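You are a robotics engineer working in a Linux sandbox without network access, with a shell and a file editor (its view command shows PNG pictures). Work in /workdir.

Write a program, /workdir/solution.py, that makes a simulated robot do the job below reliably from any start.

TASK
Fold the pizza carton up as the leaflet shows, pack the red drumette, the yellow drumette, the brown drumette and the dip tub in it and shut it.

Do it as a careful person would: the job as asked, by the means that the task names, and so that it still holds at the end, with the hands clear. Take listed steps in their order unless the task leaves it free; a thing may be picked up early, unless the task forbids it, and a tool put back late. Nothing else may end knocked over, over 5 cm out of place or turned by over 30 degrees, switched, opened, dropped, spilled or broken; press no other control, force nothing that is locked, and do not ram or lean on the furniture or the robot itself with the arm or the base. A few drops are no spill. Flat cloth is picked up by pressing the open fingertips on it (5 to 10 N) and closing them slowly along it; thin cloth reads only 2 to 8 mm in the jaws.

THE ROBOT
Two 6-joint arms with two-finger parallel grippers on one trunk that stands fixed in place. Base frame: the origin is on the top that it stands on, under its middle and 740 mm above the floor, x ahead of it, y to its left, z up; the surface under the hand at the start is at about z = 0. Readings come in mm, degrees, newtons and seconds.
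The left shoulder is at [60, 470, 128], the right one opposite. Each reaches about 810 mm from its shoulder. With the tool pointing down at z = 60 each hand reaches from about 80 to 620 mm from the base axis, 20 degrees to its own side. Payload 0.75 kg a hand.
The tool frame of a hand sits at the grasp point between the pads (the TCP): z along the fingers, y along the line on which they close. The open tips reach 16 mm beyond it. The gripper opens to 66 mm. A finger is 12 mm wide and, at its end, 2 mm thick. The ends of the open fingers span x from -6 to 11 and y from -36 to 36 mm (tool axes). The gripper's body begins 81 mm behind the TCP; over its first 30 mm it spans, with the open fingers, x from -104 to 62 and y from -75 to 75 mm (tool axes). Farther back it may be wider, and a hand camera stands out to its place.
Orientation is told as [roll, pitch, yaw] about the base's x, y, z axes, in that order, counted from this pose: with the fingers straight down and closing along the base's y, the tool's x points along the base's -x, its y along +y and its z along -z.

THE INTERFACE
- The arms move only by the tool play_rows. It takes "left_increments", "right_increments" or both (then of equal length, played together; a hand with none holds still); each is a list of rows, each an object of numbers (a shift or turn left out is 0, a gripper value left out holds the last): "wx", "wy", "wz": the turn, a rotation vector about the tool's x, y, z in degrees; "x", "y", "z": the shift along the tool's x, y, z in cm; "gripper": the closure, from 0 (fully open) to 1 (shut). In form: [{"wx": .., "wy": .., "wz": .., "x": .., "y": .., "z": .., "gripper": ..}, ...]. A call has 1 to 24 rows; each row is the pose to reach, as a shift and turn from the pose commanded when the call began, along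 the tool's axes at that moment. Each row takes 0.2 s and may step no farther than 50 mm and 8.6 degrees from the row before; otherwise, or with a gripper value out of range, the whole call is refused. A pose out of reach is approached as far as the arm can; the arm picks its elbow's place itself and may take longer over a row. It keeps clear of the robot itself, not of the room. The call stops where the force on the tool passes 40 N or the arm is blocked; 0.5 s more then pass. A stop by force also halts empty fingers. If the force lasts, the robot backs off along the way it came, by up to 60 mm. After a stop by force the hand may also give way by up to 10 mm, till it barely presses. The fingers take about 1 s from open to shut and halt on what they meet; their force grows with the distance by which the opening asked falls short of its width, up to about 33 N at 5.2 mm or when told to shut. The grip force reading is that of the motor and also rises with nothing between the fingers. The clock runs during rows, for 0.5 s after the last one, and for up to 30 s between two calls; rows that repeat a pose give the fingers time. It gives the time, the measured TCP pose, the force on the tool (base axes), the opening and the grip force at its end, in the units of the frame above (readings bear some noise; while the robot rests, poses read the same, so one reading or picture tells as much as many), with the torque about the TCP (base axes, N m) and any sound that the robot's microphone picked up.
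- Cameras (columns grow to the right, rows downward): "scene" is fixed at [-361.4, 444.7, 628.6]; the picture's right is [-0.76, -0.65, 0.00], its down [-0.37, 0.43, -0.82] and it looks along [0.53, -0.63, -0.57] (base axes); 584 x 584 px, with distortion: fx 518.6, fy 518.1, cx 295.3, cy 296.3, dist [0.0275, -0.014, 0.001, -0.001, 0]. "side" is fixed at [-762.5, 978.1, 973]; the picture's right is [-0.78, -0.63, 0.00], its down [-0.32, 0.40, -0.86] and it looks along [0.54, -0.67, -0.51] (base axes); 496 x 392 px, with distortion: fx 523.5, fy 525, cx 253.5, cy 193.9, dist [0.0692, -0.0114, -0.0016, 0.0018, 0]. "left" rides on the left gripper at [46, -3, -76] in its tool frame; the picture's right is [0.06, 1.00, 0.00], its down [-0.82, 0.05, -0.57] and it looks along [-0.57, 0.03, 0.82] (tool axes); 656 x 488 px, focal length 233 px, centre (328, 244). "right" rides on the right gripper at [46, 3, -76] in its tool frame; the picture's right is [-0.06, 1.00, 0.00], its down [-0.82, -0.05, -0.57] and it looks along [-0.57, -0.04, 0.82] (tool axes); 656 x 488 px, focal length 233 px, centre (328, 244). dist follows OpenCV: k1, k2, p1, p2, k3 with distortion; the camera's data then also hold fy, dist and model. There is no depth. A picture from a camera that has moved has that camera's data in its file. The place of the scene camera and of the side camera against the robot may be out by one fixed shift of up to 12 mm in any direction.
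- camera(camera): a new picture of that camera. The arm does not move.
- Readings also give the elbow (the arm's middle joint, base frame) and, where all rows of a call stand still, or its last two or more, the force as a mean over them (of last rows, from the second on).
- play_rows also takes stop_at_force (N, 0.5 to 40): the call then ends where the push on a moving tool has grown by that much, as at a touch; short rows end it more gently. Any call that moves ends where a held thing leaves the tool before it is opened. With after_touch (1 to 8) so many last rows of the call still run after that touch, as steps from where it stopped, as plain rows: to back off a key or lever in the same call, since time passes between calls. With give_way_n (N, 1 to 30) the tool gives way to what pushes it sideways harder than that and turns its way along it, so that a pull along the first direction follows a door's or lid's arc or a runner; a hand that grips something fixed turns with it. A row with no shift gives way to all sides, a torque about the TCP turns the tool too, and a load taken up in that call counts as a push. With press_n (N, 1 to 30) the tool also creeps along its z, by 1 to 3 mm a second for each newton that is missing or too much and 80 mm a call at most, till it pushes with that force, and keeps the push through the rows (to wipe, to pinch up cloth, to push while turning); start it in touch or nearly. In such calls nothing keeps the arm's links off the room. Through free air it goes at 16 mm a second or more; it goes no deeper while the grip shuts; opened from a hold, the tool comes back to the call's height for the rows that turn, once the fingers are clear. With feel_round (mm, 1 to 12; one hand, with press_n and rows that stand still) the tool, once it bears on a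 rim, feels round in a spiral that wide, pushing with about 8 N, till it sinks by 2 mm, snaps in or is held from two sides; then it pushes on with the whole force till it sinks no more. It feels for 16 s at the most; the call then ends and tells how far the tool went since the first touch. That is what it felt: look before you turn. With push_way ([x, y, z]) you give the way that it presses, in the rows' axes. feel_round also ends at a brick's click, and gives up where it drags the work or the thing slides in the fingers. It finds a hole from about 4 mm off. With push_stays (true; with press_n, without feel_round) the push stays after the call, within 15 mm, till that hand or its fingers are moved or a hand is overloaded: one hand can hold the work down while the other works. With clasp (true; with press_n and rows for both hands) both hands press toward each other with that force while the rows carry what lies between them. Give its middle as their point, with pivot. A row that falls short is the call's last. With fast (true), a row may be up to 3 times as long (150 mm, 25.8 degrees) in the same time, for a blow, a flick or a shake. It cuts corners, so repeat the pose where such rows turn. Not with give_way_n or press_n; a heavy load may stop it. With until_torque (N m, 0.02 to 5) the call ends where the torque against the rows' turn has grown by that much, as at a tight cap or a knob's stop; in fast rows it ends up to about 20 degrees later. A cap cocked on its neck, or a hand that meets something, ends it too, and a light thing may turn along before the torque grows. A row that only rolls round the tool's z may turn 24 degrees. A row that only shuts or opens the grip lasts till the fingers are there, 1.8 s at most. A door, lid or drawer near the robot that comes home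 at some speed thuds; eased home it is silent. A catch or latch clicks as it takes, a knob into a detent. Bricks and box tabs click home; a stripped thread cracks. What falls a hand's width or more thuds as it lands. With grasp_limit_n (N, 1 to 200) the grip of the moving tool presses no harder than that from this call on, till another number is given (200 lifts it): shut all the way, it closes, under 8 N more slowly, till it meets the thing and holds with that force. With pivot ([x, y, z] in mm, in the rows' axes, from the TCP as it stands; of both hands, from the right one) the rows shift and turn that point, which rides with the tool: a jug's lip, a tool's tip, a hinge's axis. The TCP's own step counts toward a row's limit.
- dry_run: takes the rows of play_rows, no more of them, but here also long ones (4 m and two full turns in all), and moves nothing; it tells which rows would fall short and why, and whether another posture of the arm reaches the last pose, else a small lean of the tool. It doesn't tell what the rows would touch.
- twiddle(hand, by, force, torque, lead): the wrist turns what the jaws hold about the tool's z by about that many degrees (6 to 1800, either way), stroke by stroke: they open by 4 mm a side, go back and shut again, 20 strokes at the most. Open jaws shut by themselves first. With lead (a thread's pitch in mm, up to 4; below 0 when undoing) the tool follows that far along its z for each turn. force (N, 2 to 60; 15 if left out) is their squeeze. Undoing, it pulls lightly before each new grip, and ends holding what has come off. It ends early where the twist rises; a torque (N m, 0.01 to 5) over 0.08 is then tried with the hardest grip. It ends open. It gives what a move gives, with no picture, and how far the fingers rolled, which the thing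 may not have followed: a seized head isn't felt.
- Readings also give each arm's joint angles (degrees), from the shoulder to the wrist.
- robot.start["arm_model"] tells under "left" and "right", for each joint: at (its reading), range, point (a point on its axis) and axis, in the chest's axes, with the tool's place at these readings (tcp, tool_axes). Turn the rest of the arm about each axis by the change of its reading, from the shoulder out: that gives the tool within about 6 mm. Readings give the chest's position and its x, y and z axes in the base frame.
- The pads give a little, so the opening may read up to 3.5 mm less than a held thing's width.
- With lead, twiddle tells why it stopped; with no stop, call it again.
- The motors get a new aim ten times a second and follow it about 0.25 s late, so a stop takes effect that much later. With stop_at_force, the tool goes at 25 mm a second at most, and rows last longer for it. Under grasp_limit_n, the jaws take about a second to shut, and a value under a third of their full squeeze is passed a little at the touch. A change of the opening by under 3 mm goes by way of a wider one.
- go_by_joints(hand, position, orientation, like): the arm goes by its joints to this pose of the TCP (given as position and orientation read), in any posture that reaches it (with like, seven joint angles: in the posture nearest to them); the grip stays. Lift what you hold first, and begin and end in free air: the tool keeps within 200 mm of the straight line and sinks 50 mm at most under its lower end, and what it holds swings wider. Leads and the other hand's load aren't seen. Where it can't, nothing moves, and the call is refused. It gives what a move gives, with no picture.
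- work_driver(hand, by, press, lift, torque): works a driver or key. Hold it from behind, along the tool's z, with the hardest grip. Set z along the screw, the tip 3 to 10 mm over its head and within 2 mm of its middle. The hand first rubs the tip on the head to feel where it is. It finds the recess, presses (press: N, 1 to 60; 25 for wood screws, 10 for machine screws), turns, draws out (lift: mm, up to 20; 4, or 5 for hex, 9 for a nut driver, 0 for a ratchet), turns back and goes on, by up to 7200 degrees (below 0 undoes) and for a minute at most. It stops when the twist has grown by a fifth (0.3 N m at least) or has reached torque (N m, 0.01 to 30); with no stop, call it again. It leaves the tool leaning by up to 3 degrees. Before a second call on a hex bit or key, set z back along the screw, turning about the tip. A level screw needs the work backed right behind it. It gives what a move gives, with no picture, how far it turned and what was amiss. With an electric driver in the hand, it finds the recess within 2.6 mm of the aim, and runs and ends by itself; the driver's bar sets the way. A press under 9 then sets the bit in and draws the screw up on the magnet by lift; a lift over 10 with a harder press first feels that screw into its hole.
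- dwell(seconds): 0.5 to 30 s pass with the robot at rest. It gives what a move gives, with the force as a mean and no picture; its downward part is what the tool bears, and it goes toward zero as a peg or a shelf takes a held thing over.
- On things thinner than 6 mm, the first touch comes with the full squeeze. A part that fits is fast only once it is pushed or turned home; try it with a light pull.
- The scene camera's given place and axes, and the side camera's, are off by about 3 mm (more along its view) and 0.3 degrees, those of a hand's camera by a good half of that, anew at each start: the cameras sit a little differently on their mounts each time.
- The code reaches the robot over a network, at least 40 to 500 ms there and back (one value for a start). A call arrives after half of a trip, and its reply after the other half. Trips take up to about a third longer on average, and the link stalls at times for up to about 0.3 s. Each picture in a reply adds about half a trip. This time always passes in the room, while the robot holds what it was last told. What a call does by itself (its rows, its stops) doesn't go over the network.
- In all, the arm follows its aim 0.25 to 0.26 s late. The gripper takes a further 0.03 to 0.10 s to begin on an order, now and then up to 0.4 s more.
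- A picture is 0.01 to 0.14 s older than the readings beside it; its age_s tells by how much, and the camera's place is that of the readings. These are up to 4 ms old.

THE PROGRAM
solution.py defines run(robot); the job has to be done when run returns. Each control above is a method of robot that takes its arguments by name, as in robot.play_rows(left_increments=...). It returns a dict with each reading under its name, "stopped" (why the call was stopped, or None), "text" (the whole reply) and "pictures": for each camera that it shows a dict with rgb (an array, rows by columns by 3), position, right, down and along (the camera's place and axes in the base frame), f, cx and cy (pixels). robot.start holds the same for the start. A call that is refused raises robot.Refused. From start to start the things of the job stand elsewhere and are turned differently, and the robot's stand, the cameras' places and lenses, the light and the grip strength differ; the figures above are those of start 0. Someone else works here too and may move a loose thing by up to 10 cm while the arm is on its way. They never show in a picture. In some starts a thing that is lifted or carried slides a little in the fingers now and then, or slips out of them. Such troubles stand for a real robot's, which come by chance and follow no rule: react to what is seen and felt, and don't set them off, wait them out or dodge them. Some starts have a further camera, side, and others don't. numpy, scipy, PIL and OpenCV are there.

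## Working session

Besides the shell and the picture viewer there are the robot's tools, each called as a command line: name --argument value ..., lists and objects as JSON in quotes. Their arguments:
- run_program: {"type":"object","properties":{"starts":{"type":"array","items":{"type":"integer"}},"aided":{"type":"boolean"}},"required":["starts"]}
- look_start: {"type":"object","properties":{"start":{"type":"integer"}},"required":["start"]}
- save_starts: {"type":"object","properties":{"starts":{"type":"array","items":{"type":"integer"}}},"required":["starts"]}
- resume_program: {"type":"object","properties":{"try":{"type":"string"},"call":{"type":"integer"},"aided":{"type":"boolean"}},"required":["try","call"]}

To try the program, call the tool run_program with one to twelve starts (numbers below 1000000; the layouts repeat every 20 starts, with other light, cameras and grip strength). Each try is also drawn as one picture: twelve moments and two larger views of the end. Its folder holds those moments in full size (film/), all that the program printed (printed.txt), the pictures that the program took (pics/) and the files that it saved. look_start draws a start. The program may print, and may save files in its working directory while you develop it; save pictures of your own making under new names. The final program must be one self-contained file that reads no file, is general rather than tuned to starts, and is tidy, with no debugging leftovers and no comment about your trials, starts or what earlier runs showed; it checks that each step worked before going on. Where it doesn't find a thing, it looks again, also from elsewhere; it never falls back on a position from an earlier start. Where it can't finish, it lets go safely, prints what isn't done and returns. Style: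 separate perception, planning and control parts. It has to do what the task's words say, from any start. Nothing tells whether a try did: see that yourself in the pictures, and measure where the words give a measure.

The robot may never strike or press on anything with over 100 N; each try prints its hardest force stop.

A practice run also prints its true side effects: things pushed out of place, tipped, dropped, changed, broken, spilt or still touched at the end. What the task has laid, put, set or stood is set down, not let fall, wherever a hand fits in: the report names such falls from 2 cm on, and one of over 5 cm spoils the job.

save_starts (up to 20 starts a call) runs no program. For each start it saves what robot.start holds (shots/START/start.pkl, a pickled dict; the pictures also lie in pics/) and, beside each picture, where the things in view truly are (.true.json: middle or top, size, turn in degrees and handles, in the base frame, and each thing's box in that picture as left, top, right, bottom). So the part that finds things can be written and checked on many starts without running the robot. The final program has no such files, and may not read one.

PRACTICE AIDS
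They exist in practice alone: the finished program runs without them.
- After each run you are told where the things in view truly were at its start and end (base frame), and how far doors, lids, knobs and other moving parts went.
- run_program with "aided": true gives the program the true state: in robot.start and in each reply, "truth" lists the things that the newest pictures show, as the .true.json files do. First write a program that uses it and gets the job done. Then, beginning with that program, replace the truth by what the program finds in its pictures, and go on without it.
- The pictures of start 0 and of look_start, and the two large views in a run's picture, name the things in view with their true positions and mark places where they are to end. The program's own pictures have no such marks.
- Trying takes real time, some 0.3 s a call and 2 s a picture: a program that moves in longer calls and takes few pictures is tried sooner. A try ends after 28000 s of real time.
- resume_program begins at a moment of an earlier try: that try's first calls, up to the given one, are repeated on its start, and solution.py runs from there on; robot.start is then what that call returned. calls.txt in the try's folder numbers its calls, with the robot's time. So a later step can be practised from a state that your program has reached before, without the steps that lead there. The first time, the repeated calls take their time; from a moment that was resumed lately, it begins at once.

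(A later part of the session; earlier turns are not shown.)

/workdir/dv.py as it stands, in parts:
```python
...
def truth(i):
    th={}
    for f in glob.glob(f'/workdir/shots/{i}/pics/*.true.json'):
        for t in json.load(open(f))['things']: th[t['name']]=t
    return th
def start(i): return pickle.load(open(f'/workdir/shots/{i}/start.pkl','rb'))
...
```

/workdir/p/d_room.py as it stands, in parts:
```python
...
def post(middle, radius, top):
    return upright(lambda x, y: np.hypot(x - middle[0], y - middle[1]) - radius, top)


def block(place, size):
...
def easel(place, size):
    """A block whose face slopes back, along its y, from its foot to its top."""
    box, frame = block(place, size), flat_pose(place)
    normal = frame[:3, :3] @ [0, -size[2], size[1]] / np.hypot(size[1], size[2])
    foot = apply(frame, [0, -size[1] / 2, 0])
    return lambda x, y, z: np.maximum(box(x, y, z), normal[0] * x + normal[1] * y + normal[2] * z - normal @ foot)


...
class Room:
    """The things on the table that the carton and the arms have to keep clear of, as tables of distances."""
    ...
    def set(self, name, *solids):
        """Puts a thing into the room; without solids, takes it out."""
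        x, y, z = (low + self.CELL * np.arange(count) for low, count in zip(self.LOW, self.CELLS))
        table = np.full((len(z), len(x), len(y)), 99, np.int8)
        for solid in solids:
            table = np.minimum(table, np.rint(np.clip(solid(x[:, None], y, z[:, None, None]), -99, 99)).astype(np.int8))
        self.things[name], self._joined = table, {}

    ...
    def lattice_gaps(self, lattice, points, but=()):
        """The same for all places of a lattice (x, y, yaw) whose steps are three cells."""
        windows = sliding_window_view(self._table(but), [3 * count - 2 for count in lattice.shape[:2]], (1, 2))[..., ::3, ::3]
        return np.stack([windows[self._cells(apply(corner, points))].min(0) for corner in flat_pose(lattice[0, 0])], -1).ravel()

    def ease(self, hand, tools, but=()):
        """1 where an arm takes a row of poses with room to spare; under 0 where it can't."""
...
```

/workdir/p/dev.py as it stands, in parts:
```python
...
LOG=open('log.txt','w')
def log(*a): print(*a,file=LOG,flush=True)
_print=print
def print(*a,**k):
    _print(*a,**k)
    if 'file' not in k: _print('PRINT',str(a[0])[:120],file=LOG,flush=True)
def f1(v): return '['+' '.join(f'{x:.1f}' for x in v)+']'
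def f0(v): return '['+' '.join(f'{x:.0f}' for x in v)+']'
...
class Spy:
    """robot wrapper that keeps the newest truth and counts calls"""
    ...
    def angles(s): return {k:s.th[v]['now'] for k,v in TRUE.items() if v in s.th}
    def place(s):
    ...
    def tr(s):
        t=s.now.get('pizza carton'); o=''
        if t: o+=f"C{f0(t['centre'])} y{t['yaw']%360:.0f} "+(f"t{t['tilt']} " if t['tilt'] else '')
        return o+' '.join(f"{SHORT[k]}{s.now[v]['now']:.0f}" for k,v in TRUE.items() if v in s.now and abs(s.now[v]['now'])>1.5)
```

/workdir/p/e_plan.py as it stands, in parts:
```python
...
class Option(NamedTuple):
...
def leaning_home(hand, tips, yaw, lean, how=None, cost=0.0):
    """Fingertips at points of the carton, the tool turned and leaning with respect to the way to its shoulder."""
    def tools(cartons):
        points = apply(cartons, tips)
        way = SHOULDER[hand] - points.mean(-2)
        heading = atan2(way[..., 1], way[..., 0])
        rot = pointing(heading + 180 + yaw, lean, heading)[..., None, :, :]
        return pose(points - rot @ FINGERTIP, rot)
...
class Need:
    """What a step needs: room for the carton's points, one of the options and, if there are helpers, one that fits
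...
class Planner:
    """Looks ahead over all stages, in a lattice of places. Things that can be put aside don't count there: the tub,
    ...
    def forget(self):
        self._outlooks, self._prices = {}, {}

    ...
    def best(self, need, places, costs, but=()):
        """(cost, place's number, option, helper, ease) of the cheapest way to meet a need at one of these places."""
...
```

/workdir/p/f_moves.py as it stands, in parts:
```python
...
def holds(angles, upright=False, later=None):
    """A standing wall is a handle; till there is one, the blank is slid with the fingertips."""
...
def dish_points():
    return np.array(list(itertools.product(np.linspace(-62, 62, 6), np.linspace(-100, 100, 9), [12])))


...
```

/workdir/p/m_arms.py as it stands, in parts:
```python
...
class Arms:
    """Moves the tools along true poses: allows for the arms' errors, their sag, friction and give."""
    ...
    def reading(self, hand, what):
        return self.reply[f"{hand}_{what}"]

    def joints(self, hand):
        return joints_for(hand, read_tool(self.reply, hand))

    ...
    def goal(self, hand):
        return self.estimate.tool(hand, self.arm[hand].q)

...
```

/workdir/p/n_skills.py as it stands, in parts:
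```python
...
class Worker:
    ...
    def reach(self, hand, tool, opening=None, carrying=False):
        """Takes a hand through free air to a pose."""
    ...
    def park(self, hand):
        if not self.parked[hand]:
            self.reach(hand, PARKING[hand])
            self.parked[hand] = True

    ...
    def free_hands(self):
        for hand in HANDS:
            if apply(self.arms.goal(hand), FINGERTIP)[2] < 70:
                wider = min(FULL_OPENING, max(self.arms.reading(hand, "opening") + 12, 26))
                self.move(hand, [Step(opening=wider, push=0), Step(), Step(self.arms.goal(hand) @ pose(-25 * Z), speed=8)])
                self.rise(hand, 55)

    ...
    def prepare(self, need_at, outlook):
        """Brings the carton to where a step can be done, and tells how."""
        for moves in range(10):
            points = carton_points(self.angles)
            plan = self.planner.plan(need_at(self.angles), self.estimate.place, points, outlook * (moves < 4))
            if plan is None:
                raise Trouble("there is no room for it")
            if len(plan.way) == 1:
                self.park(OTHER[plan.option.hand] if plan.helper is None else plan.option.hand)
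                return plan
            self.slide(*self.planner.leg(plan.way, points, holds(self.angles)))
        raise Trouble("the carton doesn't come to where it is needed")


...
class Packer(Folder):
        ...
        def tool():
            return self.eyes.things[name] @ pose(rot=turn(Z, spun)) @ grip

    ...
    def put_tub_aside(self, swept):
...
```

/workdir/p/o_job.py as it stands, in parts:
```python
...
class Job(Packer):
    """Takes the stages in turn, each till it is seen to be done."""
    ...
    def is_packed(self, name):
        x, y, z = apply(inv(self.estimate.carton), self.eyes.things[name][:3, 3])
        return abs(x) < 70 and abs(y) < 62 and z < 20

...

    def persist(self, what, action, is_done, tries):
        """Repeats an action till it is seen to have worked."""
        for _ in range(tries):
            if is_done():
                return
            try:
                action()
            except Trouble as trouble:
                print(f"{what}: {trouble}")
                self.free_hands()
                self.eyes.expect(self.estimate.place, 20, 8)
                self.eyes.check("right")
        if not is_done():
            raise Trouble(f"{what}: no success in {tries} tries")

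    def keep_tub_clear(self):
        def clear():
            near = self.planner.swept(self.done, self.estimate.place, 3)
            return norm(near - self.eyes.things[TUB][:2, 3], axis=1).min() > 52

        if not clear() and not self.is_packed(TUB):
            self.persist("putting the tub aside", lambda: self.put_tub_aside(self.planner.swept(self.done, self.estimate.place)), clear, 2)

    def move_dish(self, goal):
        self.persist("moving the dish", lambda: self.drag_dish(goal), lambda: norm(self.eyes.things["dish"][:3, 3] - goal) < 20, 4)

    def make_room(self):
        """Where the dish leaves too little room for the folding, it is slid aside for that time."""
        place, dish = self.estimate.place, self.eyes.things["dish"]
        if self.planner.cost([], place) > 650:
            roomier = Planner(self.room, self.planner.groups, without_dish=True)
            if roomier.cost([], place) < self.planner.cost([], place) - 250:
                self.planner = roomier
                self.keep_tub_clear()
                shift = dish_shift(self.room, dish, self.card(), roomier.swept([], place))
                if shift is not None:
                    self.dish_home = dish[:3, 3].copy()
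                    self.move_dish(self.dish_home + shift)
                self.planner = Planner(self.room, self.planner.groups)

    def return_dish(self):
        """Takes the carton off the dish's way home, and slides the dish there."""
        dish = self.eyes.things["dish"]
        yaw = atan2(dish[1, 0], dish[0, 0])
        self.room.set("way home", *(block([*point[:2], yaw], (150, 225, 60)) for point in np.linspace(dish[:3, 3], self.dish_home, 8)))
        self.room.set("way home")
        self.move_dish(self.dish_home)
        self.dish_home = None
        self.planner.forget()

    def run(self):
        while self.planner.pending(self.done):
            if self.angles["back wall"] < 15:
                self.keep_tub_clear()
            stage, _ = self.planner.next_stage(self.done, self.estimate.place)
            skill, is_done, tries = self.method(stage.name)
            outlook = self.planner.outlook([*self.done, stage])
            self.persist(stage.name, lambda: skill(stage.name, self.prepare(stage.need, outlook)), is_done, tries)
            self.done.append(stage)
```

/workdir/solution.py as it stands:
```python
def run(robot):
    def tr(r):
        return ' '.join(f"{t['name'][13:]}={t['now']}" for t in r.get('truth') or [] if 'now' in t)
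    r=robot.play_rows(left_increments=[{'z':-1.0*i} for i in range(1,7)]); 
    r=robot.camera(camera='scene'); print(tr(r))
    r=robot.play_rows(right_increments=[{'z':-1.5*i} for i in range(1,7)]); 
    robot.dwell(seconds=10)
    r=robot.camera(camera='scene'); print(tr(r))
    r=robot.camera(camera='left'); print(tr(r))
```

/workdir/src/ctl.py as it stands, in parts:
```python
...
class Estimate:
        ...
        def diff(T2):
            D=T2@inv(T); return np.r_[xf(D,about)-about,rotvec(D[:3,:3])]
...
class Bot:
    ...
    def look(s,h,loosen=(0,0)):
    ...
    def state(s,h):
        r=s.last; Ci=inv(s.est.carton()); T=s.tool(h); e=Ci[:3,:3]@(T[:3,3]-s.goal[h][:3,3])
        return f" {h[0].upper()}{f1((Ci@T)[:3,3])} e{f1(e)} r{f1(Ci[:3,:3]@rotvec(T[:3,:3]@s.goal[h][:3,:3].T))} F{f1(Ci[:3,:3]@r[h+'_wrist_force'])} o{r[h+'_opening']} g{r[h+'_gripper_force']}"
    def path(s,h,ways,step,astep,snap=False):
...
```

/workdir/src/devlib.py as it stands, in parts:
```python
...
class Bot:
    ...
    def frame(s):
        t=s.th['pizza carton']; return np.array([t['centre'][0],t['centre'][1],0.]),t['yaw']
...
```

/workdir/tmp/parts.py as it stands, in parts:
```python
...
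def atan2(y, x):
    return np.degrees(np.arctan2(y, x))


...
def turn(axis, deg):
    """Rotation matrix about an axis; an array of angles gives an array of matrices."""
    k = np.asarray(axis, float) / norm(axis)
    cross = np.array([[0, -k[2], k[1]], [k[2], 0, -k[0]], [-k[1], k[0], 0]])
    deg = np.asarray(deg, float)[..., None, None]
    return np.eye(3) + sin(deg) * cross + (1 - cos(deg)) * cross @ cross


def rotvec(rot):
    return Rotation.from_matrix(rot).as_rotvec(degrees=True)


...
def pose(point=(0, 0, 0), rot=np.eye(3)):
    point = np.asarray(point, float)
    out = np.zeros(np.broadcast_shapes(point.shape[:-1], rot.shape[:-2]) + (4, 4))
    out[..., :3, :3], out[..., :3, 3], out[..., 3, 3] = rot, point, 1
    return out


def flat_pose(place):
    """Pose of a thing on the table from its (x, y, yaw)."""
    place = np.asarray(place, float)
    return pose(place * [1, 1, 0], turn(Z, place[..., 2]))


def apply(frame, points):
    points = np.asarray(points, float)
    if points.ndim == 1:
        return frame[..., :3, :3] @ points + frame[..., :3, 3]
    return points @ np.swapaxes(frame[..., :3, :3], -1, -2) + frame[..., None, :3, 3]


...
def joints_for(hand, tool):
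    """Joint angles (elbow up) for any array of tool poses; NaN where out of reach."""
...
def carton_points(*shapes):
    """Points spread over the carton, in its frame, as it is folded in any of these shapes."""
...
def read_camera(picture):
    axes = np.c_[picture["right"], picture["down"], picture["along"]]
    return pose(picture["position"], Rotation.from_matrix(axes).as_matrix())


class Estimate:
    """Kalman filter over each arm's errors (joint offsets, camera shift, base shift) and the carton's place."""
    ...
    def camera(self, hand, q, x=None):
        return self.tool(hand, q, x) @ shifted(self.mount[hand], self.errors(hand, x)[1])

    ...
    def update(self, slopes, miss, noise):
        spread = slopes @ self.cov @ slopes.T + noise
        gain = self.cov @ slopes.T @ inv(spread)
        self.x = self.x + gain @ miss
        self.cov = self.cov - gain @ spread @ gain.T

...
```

```bash
cd /workdir && python3 - <<'EOF'
s=open('p/o_job.py').read()
a=s.index('    def return_dish('); b=s.index('    def run(')
s=s[:a]+'''    def return_dish(self):
        """Takes the carton off the dish's way home, to where the rest can be done, and slides the dish back."""
        points, way = carton_points(self.angles), self.dish_way()
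        self.room.set("dish", *map(dish_solid, way))
        in_the_way = self.room.lattice_gaps(LATTICE, points, tuple(set(self.room.things) - {"dish"})) < 25
        self.room.set("dish", dish_solid(way[-1]))
        self.planner.forget()
        outlook = self.planner.outlook(self.done) + 5 * HOPELESS * in_the_way
        self.room.set("dish", dish_solid(way[0]))
        self.prepare(lambda angles: Need(points, holds(angles)), outlook)
        self.move_dish(self.dish_home)
        self.dish_home = None

'''+s[b:]
s=s.replace('''    def keep_tub_clear(self):
        def clear():
            near = self.planner.swept(self.done, self.estimate.place, 3)
            return norm(near - self.eyes.things[TUB][:2, 3], axis=1).min() > 52

        if not clear() and not self.is_packed(TUB):
            self.persist("putting the tub aside", lambda: self.put_tub_aside(self.planner.swept(self.done, self.estimate.place)), clear, 2)
''','''    def dish_way(self):
        """The dish's poses from where it is to its own place."""
        dish = self.eyes.things["dish"]
        return [] if self.dish_home is None else pose(np.linspace(dish[:3, 3], self.dish_home, 8), dish[:3, :3])

    def keep_tub_clear(self):
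        def swept(stages):
            return np.vstack([self.planner.swept(self.done, self.estimate.place, stages),
                              *(apply(dish, dish_points())[:, :2] for dish in self.dish_way())])

        for _ in range(3):
            if norm(swept(2) - self.eyes.things[TUB][:2, 3], axis=1).min() > 48:
                return
            if self.attempt("putting the tub aside", lambda: self.put_tub_aside(swept(99))):
                return
''').replace('''    def persist(self, what, action, is_done, tries):''','''    def attempt(self, what, action):
        """Tells if an action ran its course. If it didn't, frees the hands and has a fresh look."""
        try:
            action()
            return True
        except Trouble as trouble:
            print(f"{what}: {trouble}")
        self.free_hands()
        self.eyes.expect(self.estimate.place, 20, 8)
        self.eyes.check("right")
        return False

    def persist(self, what, action, is_done, tries):''').replace('''            try:
                action()
            except Trouble as trouble:
                print(f"{what}: {trouble}")
                self.free_hands()
                self.eyes.expect(self.estimate.place, 20, 8)
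                self.eyes.check("right")
        if not''','''            self.attempt(what, action)
        if not''').replace('''                self.keep_tub_clear()
            stage''','''                self.keep_tub_clear()
            elif self.dish_home is not None:
                self.persist("returning the dish", self.return_dish, lambda: self.dish_home is None, 2)
            stage''')
open('p/o_job.py','w').write(s)
s=open('p/d_room.py').read()
s=s.replace('''TRUNK =''','''def place_of(frame):
    return np.array([*frame[:2, 3], atan2(frame[1, 0], frame[0, 0])])


def dish_solid(dish):
    """The dish, as high as the drumettes in it."""
    return block(place_of(dish), (125, 200, 34))


TRUNK =''')
open('p/d_room.py','w').write(s)
s=open('p/n_skills.py').read()
s=s.replace("outlook * (moves < 4))","outlook if moves < 5 else outlook // HOPELESS * HOPELESS)")
open('p/n_skills.py','w').write(s)
s=open('p/dev.py').read()
s=s.replace("s.arms.heard=[]","s.arms.clicks=0").replace("s.est.angles.update(s.robot.angles()); log","s.est.angles.update(s.robot.angles()); log")
open('p/dev.py','w').write(s)
EOF
cat > exp/h.py <<'EOF'
class TrueEyes:
    """truth instead of sight; takes the same pictures and records them"""
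    def __init__(s,d,room): s.d=d; s.room=room; s.last=[]; s.set={}; s.held=None; s.exp=None; s.nrec=0
    def furnish(s):
        for n,k in(('leaflet','leaflet'),('oblong dish','dish'),(TUB,TUB)):
            t=s.d.robot.th.get(n)
            if not t: continue
            pl=(*t['centre'][:2],t['yaw'] if n!=TUB else 0,s.held==n or n==TUB and t['foot_top_z'][0]>1)
            if k in s.set and norm(np.subtract(pl,s.set[k]))<2 and pl[3]==s.set[k][3]: continue
            s.set[k]=pl
            s.room.set(k,*([] if pl[3] else [easel(pl[:3],t['size']) if k=='leaflet' else block(pl,(125,200,34)) if k=='dish' else post(pl,27,34)]))
    def record(s,cams,what):
        d=s.d; pics={}; now={}
        for c in cams: p=d.cam(c); now.update(d.robot.now); pics[c]={**p,'rgb':cv2.imencode('.png',p['rgb'])[1].tobytes()}
        d.robot.now=now
        pickle.dump(dict(n=d.robot.n,what=what,pics=pics,x=d.est.x.copy(),cov=d.est.cov.copy(),mount=d.est.mount,before=dict(d.est.angles),exp=s.exp,place=d.robot.place(),angles=d.robot.angles(),live=list(now),
            things={n:t for n,t in d.robot.th.items() if 'carton' not in n},q={h:d.arms.joints(h) for h in HANDS},opening={h:d.arms.reading(h,'opening') for h in HANDS}),open(f'rec_{d.robot.n:04d}.pkl','wb')); s.exp=None
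    def check(s,hand):
        d=s.d; s.record((hand,'scene'),'check'); d.est.x[24:]=d.robot.place(); d.est.x[26]%=360; d.est.angles.update(d.robot.angles()); s.furnish()
        t=d.robot.tr().replace(' -','_-').split(); ch=[x for x in t if x not in s.last]; key=lambda x:x.rstrip('-0123456789') if x[0]!='C' else 'C'
        if ch: log(d.robot.n,*ch)
        s.last=t+[x for x in s.last if not any(key(y)==key(x) for y in t)]; d.mark(d.robot.n,True)
    @property
    def things(s): return {('dish' if 'dish' in n else n):pose([*t['centre'][:2],t['foot_top_z'][0]],turn(Z,t['yaw'] if n!=TUB else 0)) for n,t in s.d.robot.th.items() if n in BERTHS or 'dish' in n}
    def taken(s,name): s.held=name; s.furnish()
    def spot(s,name,hand):
        s.held=None; s.record((hand,'scene'),name); t=s.d.robot.th['oblong dish' if name=='dish' else name]; s.furnish(); log(s.d.robot.n,name[:3],f0(t['centre']),t['yaw'],t['tilt'] or '')
    def expect(s,place,mm,deg,angles={}): s.exp=(place,mm,deg,{**(s.exp[3] if s.exp else {}),**angles})
def short(n): return ''.join(x[0] for x in n.split()).upper() if ' ' in n else n
def worker(d):
    room=Room(); w=Job(d.arms,TrueEyes(d,room),room); w.eyes.furnish(); d.w=w
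    plan0=Planner.plan; said=[None]
    def plan(*a):
        p=plan0(*a)
        t='none' if p is None else f">{f0(p.way[-1])}" if len(p.way)>1 else f"{p.option.hand[0]}{str(p.option.how if not isinstance(p.option.how,tuple) else [x for x in p.option.how if np.isscalar(x)]).replace(' ','')} {short(p.helper.how) if p.helper and isinstance(p.helper.how,str) else ''}"
        if t!=said[0]: log('plan',t,f'{p.ease:.2f}' if p and p.ease<.7 else '')
        said[0]=t; return p
    Planner.plan=plan
    return w
def calibrate(d,w):
    for h in HANDS[::-1]:
        for yaw0 in (0,-70,70):
            opts=[leaning_home(h,[(x,y,110)],yaw0+dy,lean,cost=abs(dy)+abs(y)/8) for x in(-60,0,60,-120) for y in(60,0,-60,-120,-180,-240,-300) for dy in(0,-25,25) for lean in(0,20,35)]
            C=d.est.carton; best=None
            for o in opts:
                T=o.tools(C); e=w.room.ease(h,T[None])[0]
                if e<.7: continue
                cam=inv(T[0]@d.est.mount[h]); P=apply(cam@C,carton_points({})); n=((P[:,2]>0)&(np.abs(P[:,0])<1.3*P[:,2])&(P[:,1]<.15*P[:,2])&(P[:,1]>-P[:,2]))@(200/np.maximum(norm(P,axis=1),200))**2
                if best is None or n-o.cost/4>best[0]: best=n-o.cost/4,T[0]
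            if best: w.reach(h,best[1]); d.look(h)
        w.park(h)
def trace_all(d,test=lambda paths:True,only=None):
    mv=d.arms.move
    def move(paths,**k):
        r=mv(paths,**k)
        if test(paths):
            t=d.robot.tr()
            if only: t=' '.join(x for x in t.replace(' -','_-').split() if x.startswith(only))
            log(d.robot.n,' '.join(d.state(h)+f' p{d.arms.arm[h].push:.0f}' for h in paths),'|',t)
        return r
    d.arms.move=move
def low(d): return lambda paths: any(apply(d.arms.tool(h),FINGERTIP)[2]<45 for h in paths)
def fine(d,w,keep,n=2,least=3,cam='scene'):
    mv=w.move
    def move(h,steps,**k):
        if len(steps)<least: return mv(h,steps,**k)
        for i in range(0,len(steps),n):
            mv(h,steps[i:i+n],**k)
            if cam: d.cam(cam)
            log(d.robot.n,d.state(h),'|',*[x for x in d.robot.tr().replace(' -','_-').split() if x.startswith(keep)])
    w.move=move
EOF
python3 - <<'EOF'
s=open('/workdir/p/dev.py').read()
s=s.replace("n,e,arm,reply=pickle.loads(base64.b64decode(state)); s.robot.n=n","n,e,arm,reply,th,s.job=pickle.loads(base64.b64decode(state)); s.robot.n=n; s.robot.th={**th,**s.robot.th}")
s=s.replace("for h,a in s.arms.arm.items()},reply)","for h,a in s.arms.arm.items()},reply,s.robot.th,([x.name for x in s.w.done],s.w.dish_home,s.w.parked,s.arms.clicks))")
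s+='''    def restore(s):
        names,s.w.dish_home,s.w.parked,s.arms.clicks=s.job; st={x.name:x for g in s.w.planner.groups for x in g}; s.w.done=[st[n] for n in names]
'''
s=s.replace("def log(*a): print(*a,file=LOG,flush=True)","def log(*a): print(*a,file=LOG,flush=True,end='; ')").replace("file=LOG,flush=True)\ndef f1","file=LOG,flush=True,end='; ')\ndef f1")
s=s.replace("log(s.robot.n,f'look {h} q{qual:.2f} n{n:.0f} d{f1(diff(T2))}')","log(f'look{h[0]} q{qual:.2f} n{n:.0f}')")
open('/workdir/p/dev.py','w').write(s)
EOF
cat > mk2.sh <<'EOF'
#!/bin/bash
# mk2.sh exp.py [statefile]
cd /workdir
{ cat p/[a-z]_*.py p/dev.py; echo "def _old():"; cat src/vis0.py src/vis1.py | sed 's/^/    /'; echo "    return locals()"; echo "OLD=_old()"; cat exp/h.py
if [ -n "$2" ]; then echo "STATE='$(cat $2)'"; else echo "STATE=None"; fi; cat $1; } > solution.py; python3 -m py_compile solution.py
EOF
cat > exp/full.py <<'EOF'
import traceback,time
def run(robot):
    t0=time.time(); d=Dev(robot,STATE)
    if 'side' in robot.start['pictures']: d.cam('side')
    w=worker(d)
    try:
        if STATE: d.restore()
        else: calibrate(d,w); w.eyes.check('right'); w.make_room()
        w.run()
    except Trouble as t: log('END',t)
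    except Exception: log(traceback.format_exc()[-900:])
    log('done',[short(x.name) for x in w.done][-1:],d.robot.n,f'{time.time()-t0:.0f}s cpu {time.process_time():.0f}')
EOF
./mk2.sh exp/full.py
```

```text
(no output)
```

run_program --starts '[4,7]' --aided true

```text
start 4: the program crashed; ended at 0 s after 0 calls; force stops 0; side effects: none; picture: runs/082_start4/film.png
truly, at the start (base frame, mm): pizza carton middle [124.0, -210.0, 2.0], turned 151.0 degrees; red drumette middle [114.0, 234.0, 18.0], turned -21.0 degrees; pizza carton inside top [123.0, -212.0, 3.0], turned 151.0 degrees; yellow drumette middle [95.0, 175.0, 19.0], turned 161.0 degrees; brown drumette middle [78.0, 116.0, 18.0], turned -13.0 degrees; dip tub middle [271.0, 67.0, 17.0], turned 92.0 degrees; leaflet middle [491.0, -135.0, 133.0], turned -103.0 degrees; pizza carton left front ear middle [280.0, -168.0, 2.0], turned to -0.0 degrees (shut 90.0, open 0.0); pizza carton left side middle [225.0, -266.0, 2.0], turned to 0.0 degrees (shut 90.0, open 0.0); pizza carton wall top middle [191.0, -89.0, 2.0], turned to -0.0 degrees (shut 90.0, open 0.0); pizza carton inner wall middle [204.0, -66.0, 2.0], turned to 0.0 degrees (shut 90.0, open 0.0); pizza carton front wall middle [178.0, -113.0, 2.0], turned to -0.0 degrees (shut 90.0, open 0.0); pizza carton left back ear middle [172.0, -363.0, 2.0], turned to 0.0 degrees (shut 90.0, open 0.0); oblong dish middle [95.0, 175.0, 6.0], turned -17.0 degrees; pizza carton right front ear middle [77.0, -56.0, 2.0], turned to -0.0 degrees (shut 90.0, open 0.0); pizza carton back wall middle [71.0, -307.0, 2.0], turned to -0.0 degrees (shut 90.0, open 0.0)
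truly, at the end (base frame, mm): pizza carton middle [124.0, -210.0, 2.0], turned 151.0 degrees; red drumette middle [114.0, 234.0, 18.0], turned -21.0 degrees; pizza carton inside top [123.0, -212.0, 3.0], turned 151.0 degrees; yellow drumette middle [95.0, 175.0, 19.0], turned 161.0 degrees; brown drumette middle [78.0, 116.0, 18.0], turned -13.0 degrees; dip tub middle [271.0, 67.0, 17.0], turned 92.0 degrees; leaflet middle [491.0, -135.0, 133.0], turned -103.0 degrees; pizza carton left front ear middle [280.0, -168.0, 2.0], turned to -0.0 degrees (shut 90.0, open 0.0); pizza carton left side middle [225.0, -266.0, 2.0], turned to 0.0 degrees (shut 90.0, open 0.0); pizza carton wall top middle [191.0, -89.0, 2.0], turned to -0.0 degrees (shut 90.0, open 0.0); pizza carton inner wall middle [204.0, -66.0, 2.0], turned to 0.0 degrees (shut 90.0, open 0.0); pizza carton front wall middle [178.0, -113.0, 2.0], turned to -0.0 degrees (shut 90.0, open 0.0); pizza carton left back ear middle [172.0, -363.0, 2.0], turned to 0.0 degrees (shut 90.0, open 0.0); oblong dish middle [95.0, 175.0, 6.0], turned -17.0 degrees; pizza carton right front ear middle [77.0, -56.0, 2.0], turned to -0.0 degrees (shut 90.0, open 0.0); pizza carton back wall middle [71.0, -307.0, 2.0], turned to -0.0 degrees (shut 90.0, open 0.0)
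truly, parts that move: pizza carton left front ear turns from 90 (shut) to 0 (open) degrees: -0 at the start, -0 to -0 on the way, -0 at the end; pizza carton left side turns from 90 (shut) to 0 (open) degrees: 0 at the start, 0 to 0 on the way, 0 at the end; pizza carton wall top turns from 90 (shut) to 0 (open) degrees: -0 at the start, -0 to -0 on the way, -0 at the end; pizza carton inner wall turns from 90 (shut) to 0 (open) degrees: 0 at the start, 0 to 0 on the way, 0 at the end; pizza carton front wall turns from 90 (shut) to 0 (open) degrees: -0 at the start, -0 to -0 on the way, -0 at the end; pizza carton left back ear turns from 90 (shut) to 0 (open) degrees: 0 at the start, 0 to 0 on the way, 0 at the end; pizza carton right front ear turns from 90 (shut) to 0 (open) degrees: -0 at the start, -0 to -0 on the way, -0 at the end; pizza carton back wall turns from 90 (shut) to 0 (open) degrees: -0 at the start, -0 to -0 on the way, -0 at the end
Traceback (most recent call last):
  File "solution.py", line 2007, in run
    t0=time.time(); d=Dev(robot,STATE)
                      ^^^
NameError: name 'Dev' is not defined

start 7: the program crashed; ended at 0 s after 0 calls; force stops 0; side effects: none; picture: runs/082_start7/film.png
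truly, at the start (base frame, mm): pizza carton middle [30.0, -199.0, 2.0], turned 176.0 degrees; red drumette middle [225.0, 168.0, 18.0], turned 72.0 degrees; pizza carton inside top [30.0, -201.0, 3.0], turned 176.0 degrees; yellow drumette middle [285.0, 151.0, 19.0], turned -106.0 degrees; brown drumette middle [344.0, 137.0, 18.0], turned 80.0 degrees; dip tub middle [280.0, -161.0, 17.0], turned -22.0 degrees; oblong dish middle [284.0, 152.0, 6.0], turned 76.0 degrees; leaflet middle [515.0, -167.0, 133.0], turned -92.0 degrees; pizza carton left front ear middle [153.0, -95.0, 2.0], turned to -0.0 degrees (shut 90.0, open 0.0); pizza carton left side middle [145.0, -207.0, 2.0], turned to 0.0 degrees (shut 90.0, open 0.0); pizza carton left back ear middle [137.0, -317.0, 2.0], turned to 0.0 degrees (shut 90.0, open 0.0); pizza carton inner wall middle [42.0, -34.0, 2.0], turned to -0.0 degrees (shut 90.0, open 0.0); pizza carton left lid wing middle [120.0, -425.0, 2.0], turned to 0.0 degrees (shut 90.0, open 0.0); pizza carton wall top middle [40.0, -61.0, 2.0], turned to -0.0 degrees (shut 90.0, open 0.0); pizza carton front wall middle [38.0, -88.0, 2.0], turned to -0.0 degrees (shut 90.0, open 0.0); pizza carton back wall middle [22.0, -309.0, 2.0], turned to -0.0 degrees (shut 90.0, open 0.0)
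truly, at the end (base frame, mm): pizza carton middle [30.0, -199.0, 2.0], turned 176.0 degrees; red drumette middle [225.0, 168.0, 18.0], turned 72.0 degrees; pizza carton inside top [30.0, -201.0, 3.0], turned 176.0 degrees; yellow drumette middle [285.0, 151.0, 19.0], turned -106.0 degrees; brown drumette middle [344.0, 137.0, 18.0], turned 80.0 degrees; dip tub middle [280.0, -161.0, 17.0], turned -22.0 degrees; oblong dish middle [284.0, 152.0, 6.0], turned 76.0 degrees; leaflet middle [515.0, -167.0, 133.0], turned -92.0 degrees; pizza carton left front ear middle [153.0, -95.0, 2.0], turned to -0.0 degrees (shut 90.0, open 0.0); pizza carton left side middle [145.0, -207.0, 2.0], turned to 0.0 degrees (shut 90.0, open 0.0); pizza carton left back ear middle [137.0, -317.0, 2.0], turned to 0.0 degrees (shut 90.0, open 0.0); pizza carton inner wall middle [42.0, -34.0, 2.0], turned to -0.0 degrees (shut 90.0, open 0.0); pizza carton left lid wing middle [120.0, -425.0, 2.0], turned to 0.0 degrees (shut 90.0, open 0.0); pizza carton wall top middle [40.0, -61.0, 2.0], turned to -0.0 degrees (shut 90.0, open 0.0); pizza carton front wall middle [38.0, -88.0, 2.0], turned to -0.0 degrees (shut 90.0, open 0.0); pizza carton back wall middle [22.0, -309.0, 2.0], turned to -0.0 degrees (shut 90.0, open 0.0)
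truly, parts that move: pizza carton left front ear turns from 90 (shut) to 0 (open) degrees: -0 at the start, -0 to -0 on the way, -0 at the end; pizza carton left side turns from 90 (shut) to 0 (open) degrees: 0 at the start, 0 to 0 on the way, 0 at the end; pizza carton left back ear turns from 90 (shut) to 0 (open) degrees: 0 at the start, 0 to 0 on the way, 0 at the end; pizza carton inner wall turns from 90 (shut) to 0 (open) degrees: -0 at the start, -0 to -0 on the way, -0 at the end; pizza carton left lid wing turns from 90 (shut) to 0 (open) degrees: 0 at the start, 0 to 0 on the way, 0 at the end; pizza carton wall top turns from 90 (shut) to 0 (open) degrees: -0 at the start, -0 to -0 on the way, -0 at the end; pizza carton front wall turns from 90 (shut) to 0 (open) degrees: -0 at the start, -0 to -0 on the way, -0 at the end; pizza carton back wall turns from 90 (shut) to 0 (open) degrees: -0 at the start, -0 to -0 on the way, -0 at the end
Traceback (most recent call last):
  File "solution.py", line 2007, in run
    t0=time.time(); d=Dev(robot,STATE)
                      ^^^
NameError: name 'Dev' is not defined
```

```bash
cd /workdir; for r in $(ls -d runs/* | tail -2); do echo $r; cat $r/log.txt; echo; done
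```

```text
runs/082_start4

runs/082_start7
```

```bash
cd /workdir && wc -l p/*; grep -n "class Dev\|^class Spy" solution.py; head -c 300 p/dev.py
```

```text
   94 p/a_geo.py
  180 p/b_model.py
   75 p/c_state.py
  149 p/d_room.py
   44 p/dev.py
  228 p/e_plan.py
  354 p/f_moves.py
  170 p/m_arms.py
  371 p/n_skills.py
  115 p/o_job.py
 1780 total
1750:class Spy:

# ---------------------------------------------------------------- dev
LOG=open('log.txt','w')
def log(*a): print(*a,file=LOG,flush=True,end='; ')
_print=print
def print(*a,**k):
    _print(*a,**k)
    if 'file' not in k: _print('PRINT',str(a[0])[:120],file=LOG,flush=True,end='; ')
def f1(v): retur
```

```bash
cd /workdir && python3 - <<'EOF'
s=open('p/dev.py').read(); s=s[:s.index('    def restore(')]
s+='''import pickle,base64
class Dev:
    def __init__(s,robot,state=None):
        s.robot=Spy(robot)
        if state is None:
            s.est=Estimate(robot.start); s.arms=Arms(s.robot,s.est); s.est.x[24:]=s.robot.place(); s.est.cov[24:,24:]=np.diag([.2,.2,.05])
        else:
            n,e,arm,reply,th,s.job=pickle.loads(base64.b64decode(state)); s.robot.n=n; s.robot.th={**th,**s.robot.th}
            s.est=Estimate.__new__(Estimate); s.est.__dict__=e; s.arms=Arms.__new__(Arms); s.arms.robot=s.robot; s.arms.estimate=s.est; s.arms.reply=reply; s.arms.arm={}
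            for h in HANDS: s.arms.arm[h]=Arm.__new__(Arm); s.arms.arm[h].__dict__=arm[h]
    def mark(s,name,quiet=False):
        reply={k:v for k,v in s.arms.reply.items() if k not in('pictures','truth','text')}
        open(f'state_{name}.txt','w').write(base64.b64encode(pickle.dumps((s.robot.n,s.est.__dict__,{h:a.__dict__ for h,a in s.arms.arm.items()},reply,s.robot.th,([x.name for x in s.w.done],s.w.dish_home,s.w.parked,s.arms.clicks)))).decode()); quiet or log('MARK',name,s.robot.n)
    def restore(s):
        names,s.w.dish_home,s.w.parked,s.arms.clicks=s.job; st={x.name:x for g in s.w.planner.groups for x in g}; s.w.done=[st[n] for n in names]
    def cam(s,c='scene'): return s.robot.camera(camera=c)['pictures'][c]
    def look(s,h):
        pic=s.cam(h); e=s.est; q=joints_for(h,read_camera(pic)@inv(e.mount[h])); f=lambda x: inv(e.camera(h,q,x))@flat_pose(x[24:])
        T=f(e.x); about=inv(e.mount[h])[:3,3]
        def diff(T2): D=T2@inv(T); return np.r_[apply(D,about)-about,rotvec(D[:3,:3])]
        H=np.stack([diff(f(e.x+0.01*v))/0.01 for v in np.eye(27)],1)
        T2,qual,n,info=OLD['align'](OLD['View'](pic),T,np.sqrt(np.diag(H@e.cov@H.T))+[1,1,1,.4,.4,.4],about)
        if T2 is None or qual<.3: log('look failed',qual); return
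        e.update(H,diff(T2),info['cov']+np.diag([.4,.4,.4,.15,.15,.15])**2); log(f'look{h[0]} q{qual:.2f} n{n:.0f}')
    def state(s,h):
        Ci=inv(s.est.carton); T=s.arms.tool(h); G=s.arms.goal(h); rd=lambda k:s.arms.reading(h,k)
        return f"{h[0].upper()}{f0(apply(Ci@T,FINGERTIP))} e{f0(Ci[:3,:3]@(T[:3,3]-G[:3,3]))} F{f0(Ci[:3,:3]@rd('wrist_force'))} o{rd('opening')} g{rd('gripper_force'):.0f}"
'''
open('p/dev.py','w').write(s)
EOF
./mk2.sh exp/full.py; python3 -m pyflakes solution.py 2>/dev/null | grep undefined; cat > tmp/fake.py <<'EOF'
# dry run against a robot that does nothing: catches coding slips up to the first touch
import sys,runpy,os; sys.path.insert(0,'/workdir'); import dv
i=int(sys.argv[1]); st=dv.start(i); st['truth']=list(dv.truth(i).values())
class R:
    start=st; Refused=RuntimeError; n=0
    def __getattr__(s,k):
        def f(**a):
            R.n+=1
            if R.n>int(sys.argv[2]): raise RuntimeError('enough')
            return {**st,'stopped':None}
        return f
os.makedirs('/workdir/tmp/fk',exist_ok=True); os.chdir('/workdir/tmp/fk'); runpy.run_path('/workdir/solution.py')['run'](R()); print(open('log.txt').read()[-1500:])
EOF
python3 tmp/fake.py 7 40 | tail -22
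```

```text
left side: the right hand finds nothing to rest on
t': {'at': [55.25, 34.73, 0.0, 43.05, 0.07, 103.12, 55.12], 'range': [[-175.0, 175.0], [-104.0, 70.0], [0"};   ! 38 {'arm_model': "{'left': {'at': [55.25, 34.73, 0.0, 43.05, 0.07, 103.12, 55.12], 'range': [[-175.0, 175.0], [-104.0, 70.0], [0"};   ! 39 {'arm_model': "{'left': {'at': [55.25, 34.73, 0.0, 43.05, 0.07, 103.12, 55.12], 'range': [[-175.0, 175.0], [-104.0, 70.0], [0"};   ! 40 {'arm_model': "{'left': {'at': [55.25, 34.73, 0.0, 43.05, 0.07, 103.12, 55.12], 'range': [[-175.0, 175.0], [-104.0, 70.0], [0"}; PRINT left side: the right hand finds nothing to rest on; p(opening=wider, push=0), Step(), Step(self.arms.goal(hand) @ pose(-25 * Z), speed=8)])
    ~~~~~~~~~^^^^^^^^^^^^^^^^^^^^^^^^^^^^^^^^^^^^^^^^^^^^^^^^^^^^^^^^^^^^^^^^^^^^^^^^^^^^^^^^^^^^^^^^^^^^^^^^^^
  File "/workdir/solution.py", line 1269, in move
    self.arms.move({hand: steps}, **options)
    ~~~~~~~~~~~~~~^^^^^^^^^^^^^^^^^^^^^^^^^^
  File "/workdir/solution.py", line 1191, in move
    self._play(aims, carrying, options)
    ~~~~~~~~~~^^^^^^^^^^^^^^^^^^^^^^^^^
  File "/workdir/solution.py", line 1197, in _play
    self.reply = self.robot.play_rows(**rows, **options)
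                 ~~~~~~~~~~~~~~~~~~~~^^^^^^^^^^^^^^^^^^^
  File "/workdir/solution.py", line 1758, in call
    r=getattr(s.r,k)(**a); s.n+=1
  File "/workdir/tmp/fake.py", line 9, in f
    if R.n>int(sys.argv[2]): raise RuntimeError('enough')
                             ^^^^^^^^^^^^^^^^^^^^^^^^^^^^
RuntimeError: enough
; done [] 40 34s cpu 34; 
```

run_program --starts '[4,7]' --aided true

```text
start 4: the program ran to its end; ended at 926 s after 580 calls; force stops 2, the hardest at 44 N; side effects: none; picture: runs/083_start4/film.png
truly, at the start (base frame, mm): pizza carton middle [124.0, -210.0, 2.0], turned 151.0 degrees; red drumette middle [114.0, 234.0, 18.0], turned -21.0 degrees; pizza carton inside top [123.0, -212.0, 3.0], turned 151.0 degrees; yellow drumette middle [95.0, 175.0, 19.0], turned 161.0 degrees; brown drumette middle [78.0, 116.0, 18.0], turned -13.0 degrees; dip tub middle [271.0, 67.0, 17.0], turned 92.0 degrees; leaflet middle [491.0, -135.0, 133.0], turned -103.0 degrees; pizza carton left front ear middle [280.0, -168.0, 2.0], turned to -0.0 degrees (shut 90.0, open 0.0); pizza carton left side middle [225.0, -266.0, 2.0], turned to 0.0 degrees (shut 90.0, open 0.0); pizza carton wall top middle [191.0, -89.0, 2.0], turned to -0.0 degrees (shut 90.0, open 0.0); pizza carton inner wall middle [204.0, -66.0, 2.0], turned to 0.0 degrees (shut 90.0, open 0.0); pizza carton front wall middle [178.0, -113.0, 2.0], turned to -0.0 degrees (shut 90.0, open 0.0); pizza carton left back ear middle [172.0, -363.0, 2.0], turned to 0.0 degrees (shut 90.0, open 0.0); oblong dish middle [95.0, 175.0, 6.0], turned -17.0 degrees; pizza carton right front ear middle [77.0, -56.0, 2.0], turned to -0.0 degrees (shut 90.0, open 0.0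); pizza carton back wall middle [71.0, -307.0, 2.0], turned to -0.0 degrees (shut 90.0, open 0.0)
truly, at the end (base frame, mm): pizza carton middle [261.0, -68.0, 2.0], turned 176.0 degrees; red drumette middle [311.0, -48.0, 17.0], turned -93.0 degrees; pizza carton inside top [260.0, -70.0, 3.0], turned 176.0 degrees; yellow drumette middle [263.0, -45.0, 18.0], turned 85.0 degrees; brown drumette middle [216.0, -42.0, 17.0], turned -93.0 degrees; dip tub middle [245.0, -117.0, 20.0], turned -2.0 degrees; pizza carton left back ear middle [319.0, -156.0, 26.0], turned to 89.5 degrees (shut 90.0, open 0.0); pizza carton back wall middle [254.0, -156.0, 26.0], turned to 87.4 degrees (shut 90.0, open 0.0); pizza carton wall top middle [267.0, 15.0, 50.0], turned to 87.5 degrees (shut 90.0, open 0.0); pizza carton left front ear middle [329.0, 10.0, 26.0], turned to 89.6 degrees (shut 90.0, open 0.0); pizza carton lid middle [260.0, -75.0, 48.0], turned to 93.4 degrees (shut 90.0, open 0.0); pizza carton right back ear middle [190.0, -147.0, 26.0], turned to 89.5 degrees (shut 90.0, open 0.0); pizza carton lid flap middle [266.0, 7.0, 27.0], turned to 86.2 degrees (shut 90.0, open 0.0); pizza carton inner wall middle [266.0, 11.0, 26.0], turned to 91.7 degrees (shut 90.0, open 0.0); pizza carton front wall middle [267.0, 18.0, 26.0], turned to 89.4 degrees (shut 90.0, open 0.0); pizza carton left lid wing middle [346.0, -79.0, 30.0], turned to 92.9 degrees (shut 90.0, open 0.0)
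truly, parts that move: pizza carton left front ear turns from 90 (shut) to 0 (open) degrees: -0 at the start, -0.2 to 112.2 on the way, 89.6 at the end; pizza carton left side turns from 90 (shut) to 0 (open) degrees: 0 at the start, 0 to 132.1 on the way, 89.3 at the end; pizza carton wall top turns from 90 (shut) to 0 (open) degrees: -0 at the start, -0.1 to 98.8 on the way, 87.5 at the end; pizza carton inner wall turns from 90 (shut) to 0 (open) degrees: 0 at the start, 0 to 109.9 on the way, 91.7 at the end; pizza carton front wall turns from 90 (shut) to 0 (open) degrees: -0 at the start, -0 to 91.8 on the way, 89.4 at the end; pizza carton left back ear turns from 90 (shut) to 0 (open) degrees: 0 at the start, -0.7 to 90 on the way, 89.5 at the end; pizza carton right front ear turns from 90 (shut) to 0 (open) degrees: -0 at the start, -0.1 to 106.5 on the way, 89.6 at the end; pizza carton back wall turns from 90 (shut) to 0 (open) degrees: -0 at the start, -0.3 to 88.1 on the way, 87.4 at the end
left side: stopped in row 4 (right hand): the force on the tool passed its limit at 40 N (the readings are from after the stop); the commanded pose is now the measured one
yellow drumette: stopped in row 9 (left hand): the force on the tool passed its limit at 44 N (the readings are from after the stop); the commanded pose is now the measured one

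start 7: the program ran to its end; ended at 569 s after 324 calls; force stops 0; side effects: wing box front is still touched; wing box inner is still touched; wing box left side is still touched; picture: runs/083_start7/film.png
truly, at the start (base frame, mm): pizza carton middle [30.0, -199.0, 2.0], turned 176.0 degrees; red drumette middle [225.0, 168.0, 18.0], turned 72.0 degrees; pizza carton inside top [30.0, -201.0, 3.0], turned 176.0 degrees; yellow drumette middle [285.0, 151.0, 19.0], turned -106.0 degrees; brown drumette middle [344.0, 137.0, 18.0], turned 80.0 degrees; dip tub middle [280.0, -161.0, 17.0], turned -22.0 degrees; oblong dish middle [284.0, 152.0, 6.0], turned 76.0 degrees; leaflet middle [515.0, -167.0, 133.0], turned -92.0 degrees; pizza carton left front ear middle [153.0, -95.0, 2.0], turned to -0.0 degrees (shut 90.0, open 0.0); pizza carton left side middle [145.0, -207.0, 2.0], turned to 0.0 degrees (shut 90.0, open 0.0); pizza carton left back ear middle [137.0, -317.0, 2.0], turned to 0.0 degrees (shut 90.0, open 0.0); pizza carton inner wall middle [42.0, -34.0, 2.0], turned to -0.0 degrees (shut 90.0, open 0.0); pizza carton left lid wing middle [120.0, -425.0, 2.0], turned to 0.0 degrees (shut 90.0, open 0.0); pizza carton wall top middle [40.0, -61.0, 2.0], turned to -0.0 degrees (shut 90.0, open 0.0); pizza carton front wall middle [38.0, -88.0, 2.0], turned to -0.0 degrees (shut 90.0, open 0.0); pizza carton back wall middle [22.0, -309.0, 2.0], turned to -0.0 degrees (shut 90.0, open 0.0)
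truly, at the end (base frame, mm): pizza carton middle [272.0, -160.0, 2.0], turned 174.0 degrees; red drumette middle [225.0, 168.0, 18.0], turned 72.0 degrees; pizza carton inside top [272.0, -162.0, 4.0], turned 174.0 degrees; yellow drumette middle [285.0, 151.0, 19.0], turned -106.0 degrees; brown drumette middle [344.0, 137.0, 18.0], turned 80.0 degrees; dip tub middle [498.0, -467.0, 17.0], turned -16.0 degrees; pizza carton right front ear middle [219.0, -70.0, 28.0], turned to 90.0 degrees (shut 90.0, open 0.0); pizza carton left side middle [363.0, -170.0, 27.0], turned to 90.7 degrees (shut 90.0, open 0.0); pizza carton front wall middle [281.0, -74.0, 27.0], turned to 90.5 degrees (shut 90.0, open 0.0); pizza carton inner wall middle [281.0, -81.0, 30.0], turned to 109.8 degrees (shut 90.0, open 0.0); pizza carton wall top middle [281.0, -78.0, 52.0], turned to 70.3 degrees (shut 90.0, open 0.0); pizza carton left front ear middle [343.0, -84.0, 27.0], turned to 90.0 degrees (shut 90.0, open 0.0); pizza carton right side middle [180.0, -150.0, 27.0], turned to 88.6 degrees (shut 90.0, open 0.0); pizza carton left back ear middle [351.0, -280.0, 25.0], turned to -1.0 degrees (shut 90.0, open 0.0); leaflet middle [515.0, -167.0, 133.0], turned -92.0 degrees; pizza carton back wall middle [260.0, -270.0, 2.0], turned to 0.7 degrees (shut 90.0, open 0.0)
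truly, parts that move: pizza carton left front ear turns from 90 (shut) to 0 (open) degrees: -0 at the start, -0 to 90.2 on the way, 90 at the end; pizza carton left side turns from 90 (shut) to 0 (open) degrees: 0 at the start, 0 to 132.2 on the way, 90.7 at the end; pizza carton left back ear turns from 90 (shut) to 0 (open) degrees: 0 at the start, -1.2 to 0.1 on the way, -1 at the end; pizza carton inner wall turns from 90 (shut) to 0 (open) degrees: -0 at the start, -0 to 109.8 on the way, 109.8 at the end; pizza carton left lid wing turns from 90 (shut) to 0 (open) degrees: 0 at the start, 0 to 1.4 on the way, 1.3 at the end; pizza carton wall top turns from 90 (shut) to 0 (open) degrees: -0 at the start, -0.1 to 97.6 on the way, 70.3 at the end; pizza carton front wall turns from 90 (shut) to 0 (open) degrees: -0 at the start, -0 to 90.6 on the way, 90.5 at the end; pizza carton back wall turns from 90 (shut) to 0 (open) degrees: -0 at the start, -0.4 to 1.8 on the way, 0.7 at the end
putting the tub aside: the dip tub isn't in the fingers
inner wall: the left hand can't reach
inner wall: the left hand can't reach
inner wall: the left hand can't reach
```

```bash
cd /workdir; for r in $(ls -d runs/* | tail -2); do echo $r; cat $r/log.txt; echo; done
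```

```text
runs/083_start4
lookr q0.45 n62; lookr q0.48 n63; lookr q0.49 n64; lookl q0.49 n63; lookl q0.51 n47; lookl q0.47 n67; 20 C[124_-210 2] y151; 23 dip [271 67 17] 92.0 ; 30 dip [375 227 17] 92.0 ; plan r[1,20]  0.69; PRINT left side: stopped in row 4 (right hand): the force on the tool passed its limit at 40 N (the readings are from after th; 48 C[117_-207 LS10; 63 C[113_-206 LS25; 77 C[105_-203 LS36; 89 C[102_-203 y152 LS69; plan >[135 -190 145] ; 97 C[136_-189 y145; plan r[-1,20]  ; 114 C[146_-198 RS10; 127 C[151_-203 y146 RS26; 140 C[157_-208 y147 LS68 RS36; 151 C[160_-213 y146 RS69; plan l[45,20] LS ; 159 C[157_-212 LS74; 164 C[158_-214 y147 LS69 RS63 RFE69; plan r[-90,0] RS ; 173 C[164_-218 y146 RS70; 178 LS64 RS69 LFE74; plan l[-1,42,58] RS ; 188 C[166_-219 y147 RS90; 197 C[168_-227 y146 RS69 RFE70 FW45 WT27; plan >[225 -85 145] ; 202 LS69; 207 C[225_-87 y145 RFE69; plan l[1,1] LS ; 215 C[224_-87 LS90 LFE87 FW44; 224 C[225_-90 LS91 RS88 LFE90 RFE90 FW90 WT77 IW102; plan lNone  ;   ! 229 {'heard': 'click, click', 'T': 'heard: click, click'}; 233 C[225_-89 LS89 RS89 FW89 WT88 IW91; plan r[0,0] FW ; 242 C[226_-87 y146 FW90 IW92; 247 C[225_-85 y145 RBE86 FW89; plan r[-90,0] RS ; 262 C[227_-84 LBE87; plan r[-1,0]  ; 281 C[236_-90 y147 LBE86 RW10; 294 C[239_-93 y148 RW26; 309 C[244_-95 y149 RW37; plan r[-1,-25]  ; 321 C[247_-101 RW70; 336 C[253_-104 y150 RW94; plan r[1,25]  ; 352 C[246_-100 y148 LW10; 365 C[243_-97 y147 LW26; 380 C[239_-93 y146 LW36; plan r[1,0]  ; 390 C[234_-94 y147 LW69; 405 C[230_-91 y145 LW93; plan >[255 -70 175] ; 414 C[256_-71 y174; plan r[1,0]  ; 429 C[259_-52 FL8; 442 C[261_-49 FL25; 458 C[261_-41 FL36; 468 C[262_-34 FL44; plan >[255 -70 175] ; 477 C[257_-69 y176; plan r[1,50] rest ; 486 C[258_-70; 493 C[261_-69 BW29; plan l[0]  ; 498 red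 [114 234 18] -21.0 ; 508 red [312 -48 17] -93.0 ; 511 yel [95 175 19] 161.0 ; PRINT yellow drumette: stopped in row 9 (left hand): the force on the tool passed its limit at 44 N (the readings are from aft; 520 yel [102 220 19] -165.0 ; 529 yel [264 -46 18] 85.0 ; 533 bro [78 116 18] -13.0 ; 543 bro [216 -43 17] -94.0 ; 547 dip [375 227 17] 92.0 ; 553 C[260_-69; 557 dip [244 -118 20] -2.0 ; plan r[-40,0,25,50]  ; 571 LID58 FL56; 580 C[261_-68 LBE90 RBE90 BW87 LID93 FL86; done ['lid'] 580 1339s cpu 68; 
runs/083_start7
lookr q0.36 n57; lookr q0.51 n34; lookr q0.40 n67; lookl q0.44 n54; lookl q0.41 n56; lookl q0.48 n36; 21 C[30_-199 2] y176; 24 dip [280 -161 17] -22.0 ; PRINT putting the tub aside: the dip tub isn't in the fingers; 32 dip [242 -221 17] -21.0 ; 39 dip [498 -467 17] -16.0 ; plan r[1,20]  ; 56 C[16_-200 y177 LS8; 70 C[13_-201 LS26; 83 C[4_-202 LS37; 95 C[4_-206 y179 LS70; plan >[195 -205 180] ; 103 C[198_-204 y180; plan r[-1,20]  ; 121 C[210_-206 y178 LS69; 134 C[239_-206 RS9; 147 C[247_-206 y179 RS27; 157 C[256_-207 y178 RS28; 169 C[268_-209 LS68 RS27; 182 C[284_-210 y177 RS39; 192 C[292_-210 y176 RS69; plan >[255 -160 170] ; 200 C[262_-162 y170; plan l[90,0] LS ; 208 LS74; 213 LS70 RS65 RFE69; plan >[255 -160 175] ; 222 C[261_-159 y174 LS69 RS69; plan r[-90,20] RS ; 232 C[266_-160 RS76; 237 C[266_-161 LS68 RS69 LFE75; plan >[270 -205 170] ; 246 C[274_-204 y170; plan l[-1,42,58] LS ; 255 C[277_-205 LS91; 264 C[271_-212 y171 LS70 LFE76 FW46 WT23; plan >[270 -160 175] ; 274 C[275_-161 y174 LFE75 FW43; plan l[1,1] LS ; 282 C[278_-160 LS90 LFE87; PRINT inner wall: the left hand can't reach; 292 C[273_-160 LS70 LFE75 RFE72 FW51 WT54 IW29; 301 C[274_-160 LS90 LFE87 RFE70 FW49; PRINT inner wall: the left hand can't reach; 311 C[270_-159 LS70 RS70 LFE75 RFE72 FW51 WT55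 IW32; 320 C[271_-158 LS90 LFE87 RFE71 FW49; PRINT inner wall: the left hand can't reach; END the left hand can't reach; done ['FW'] 324 738s cpu 54; 
```

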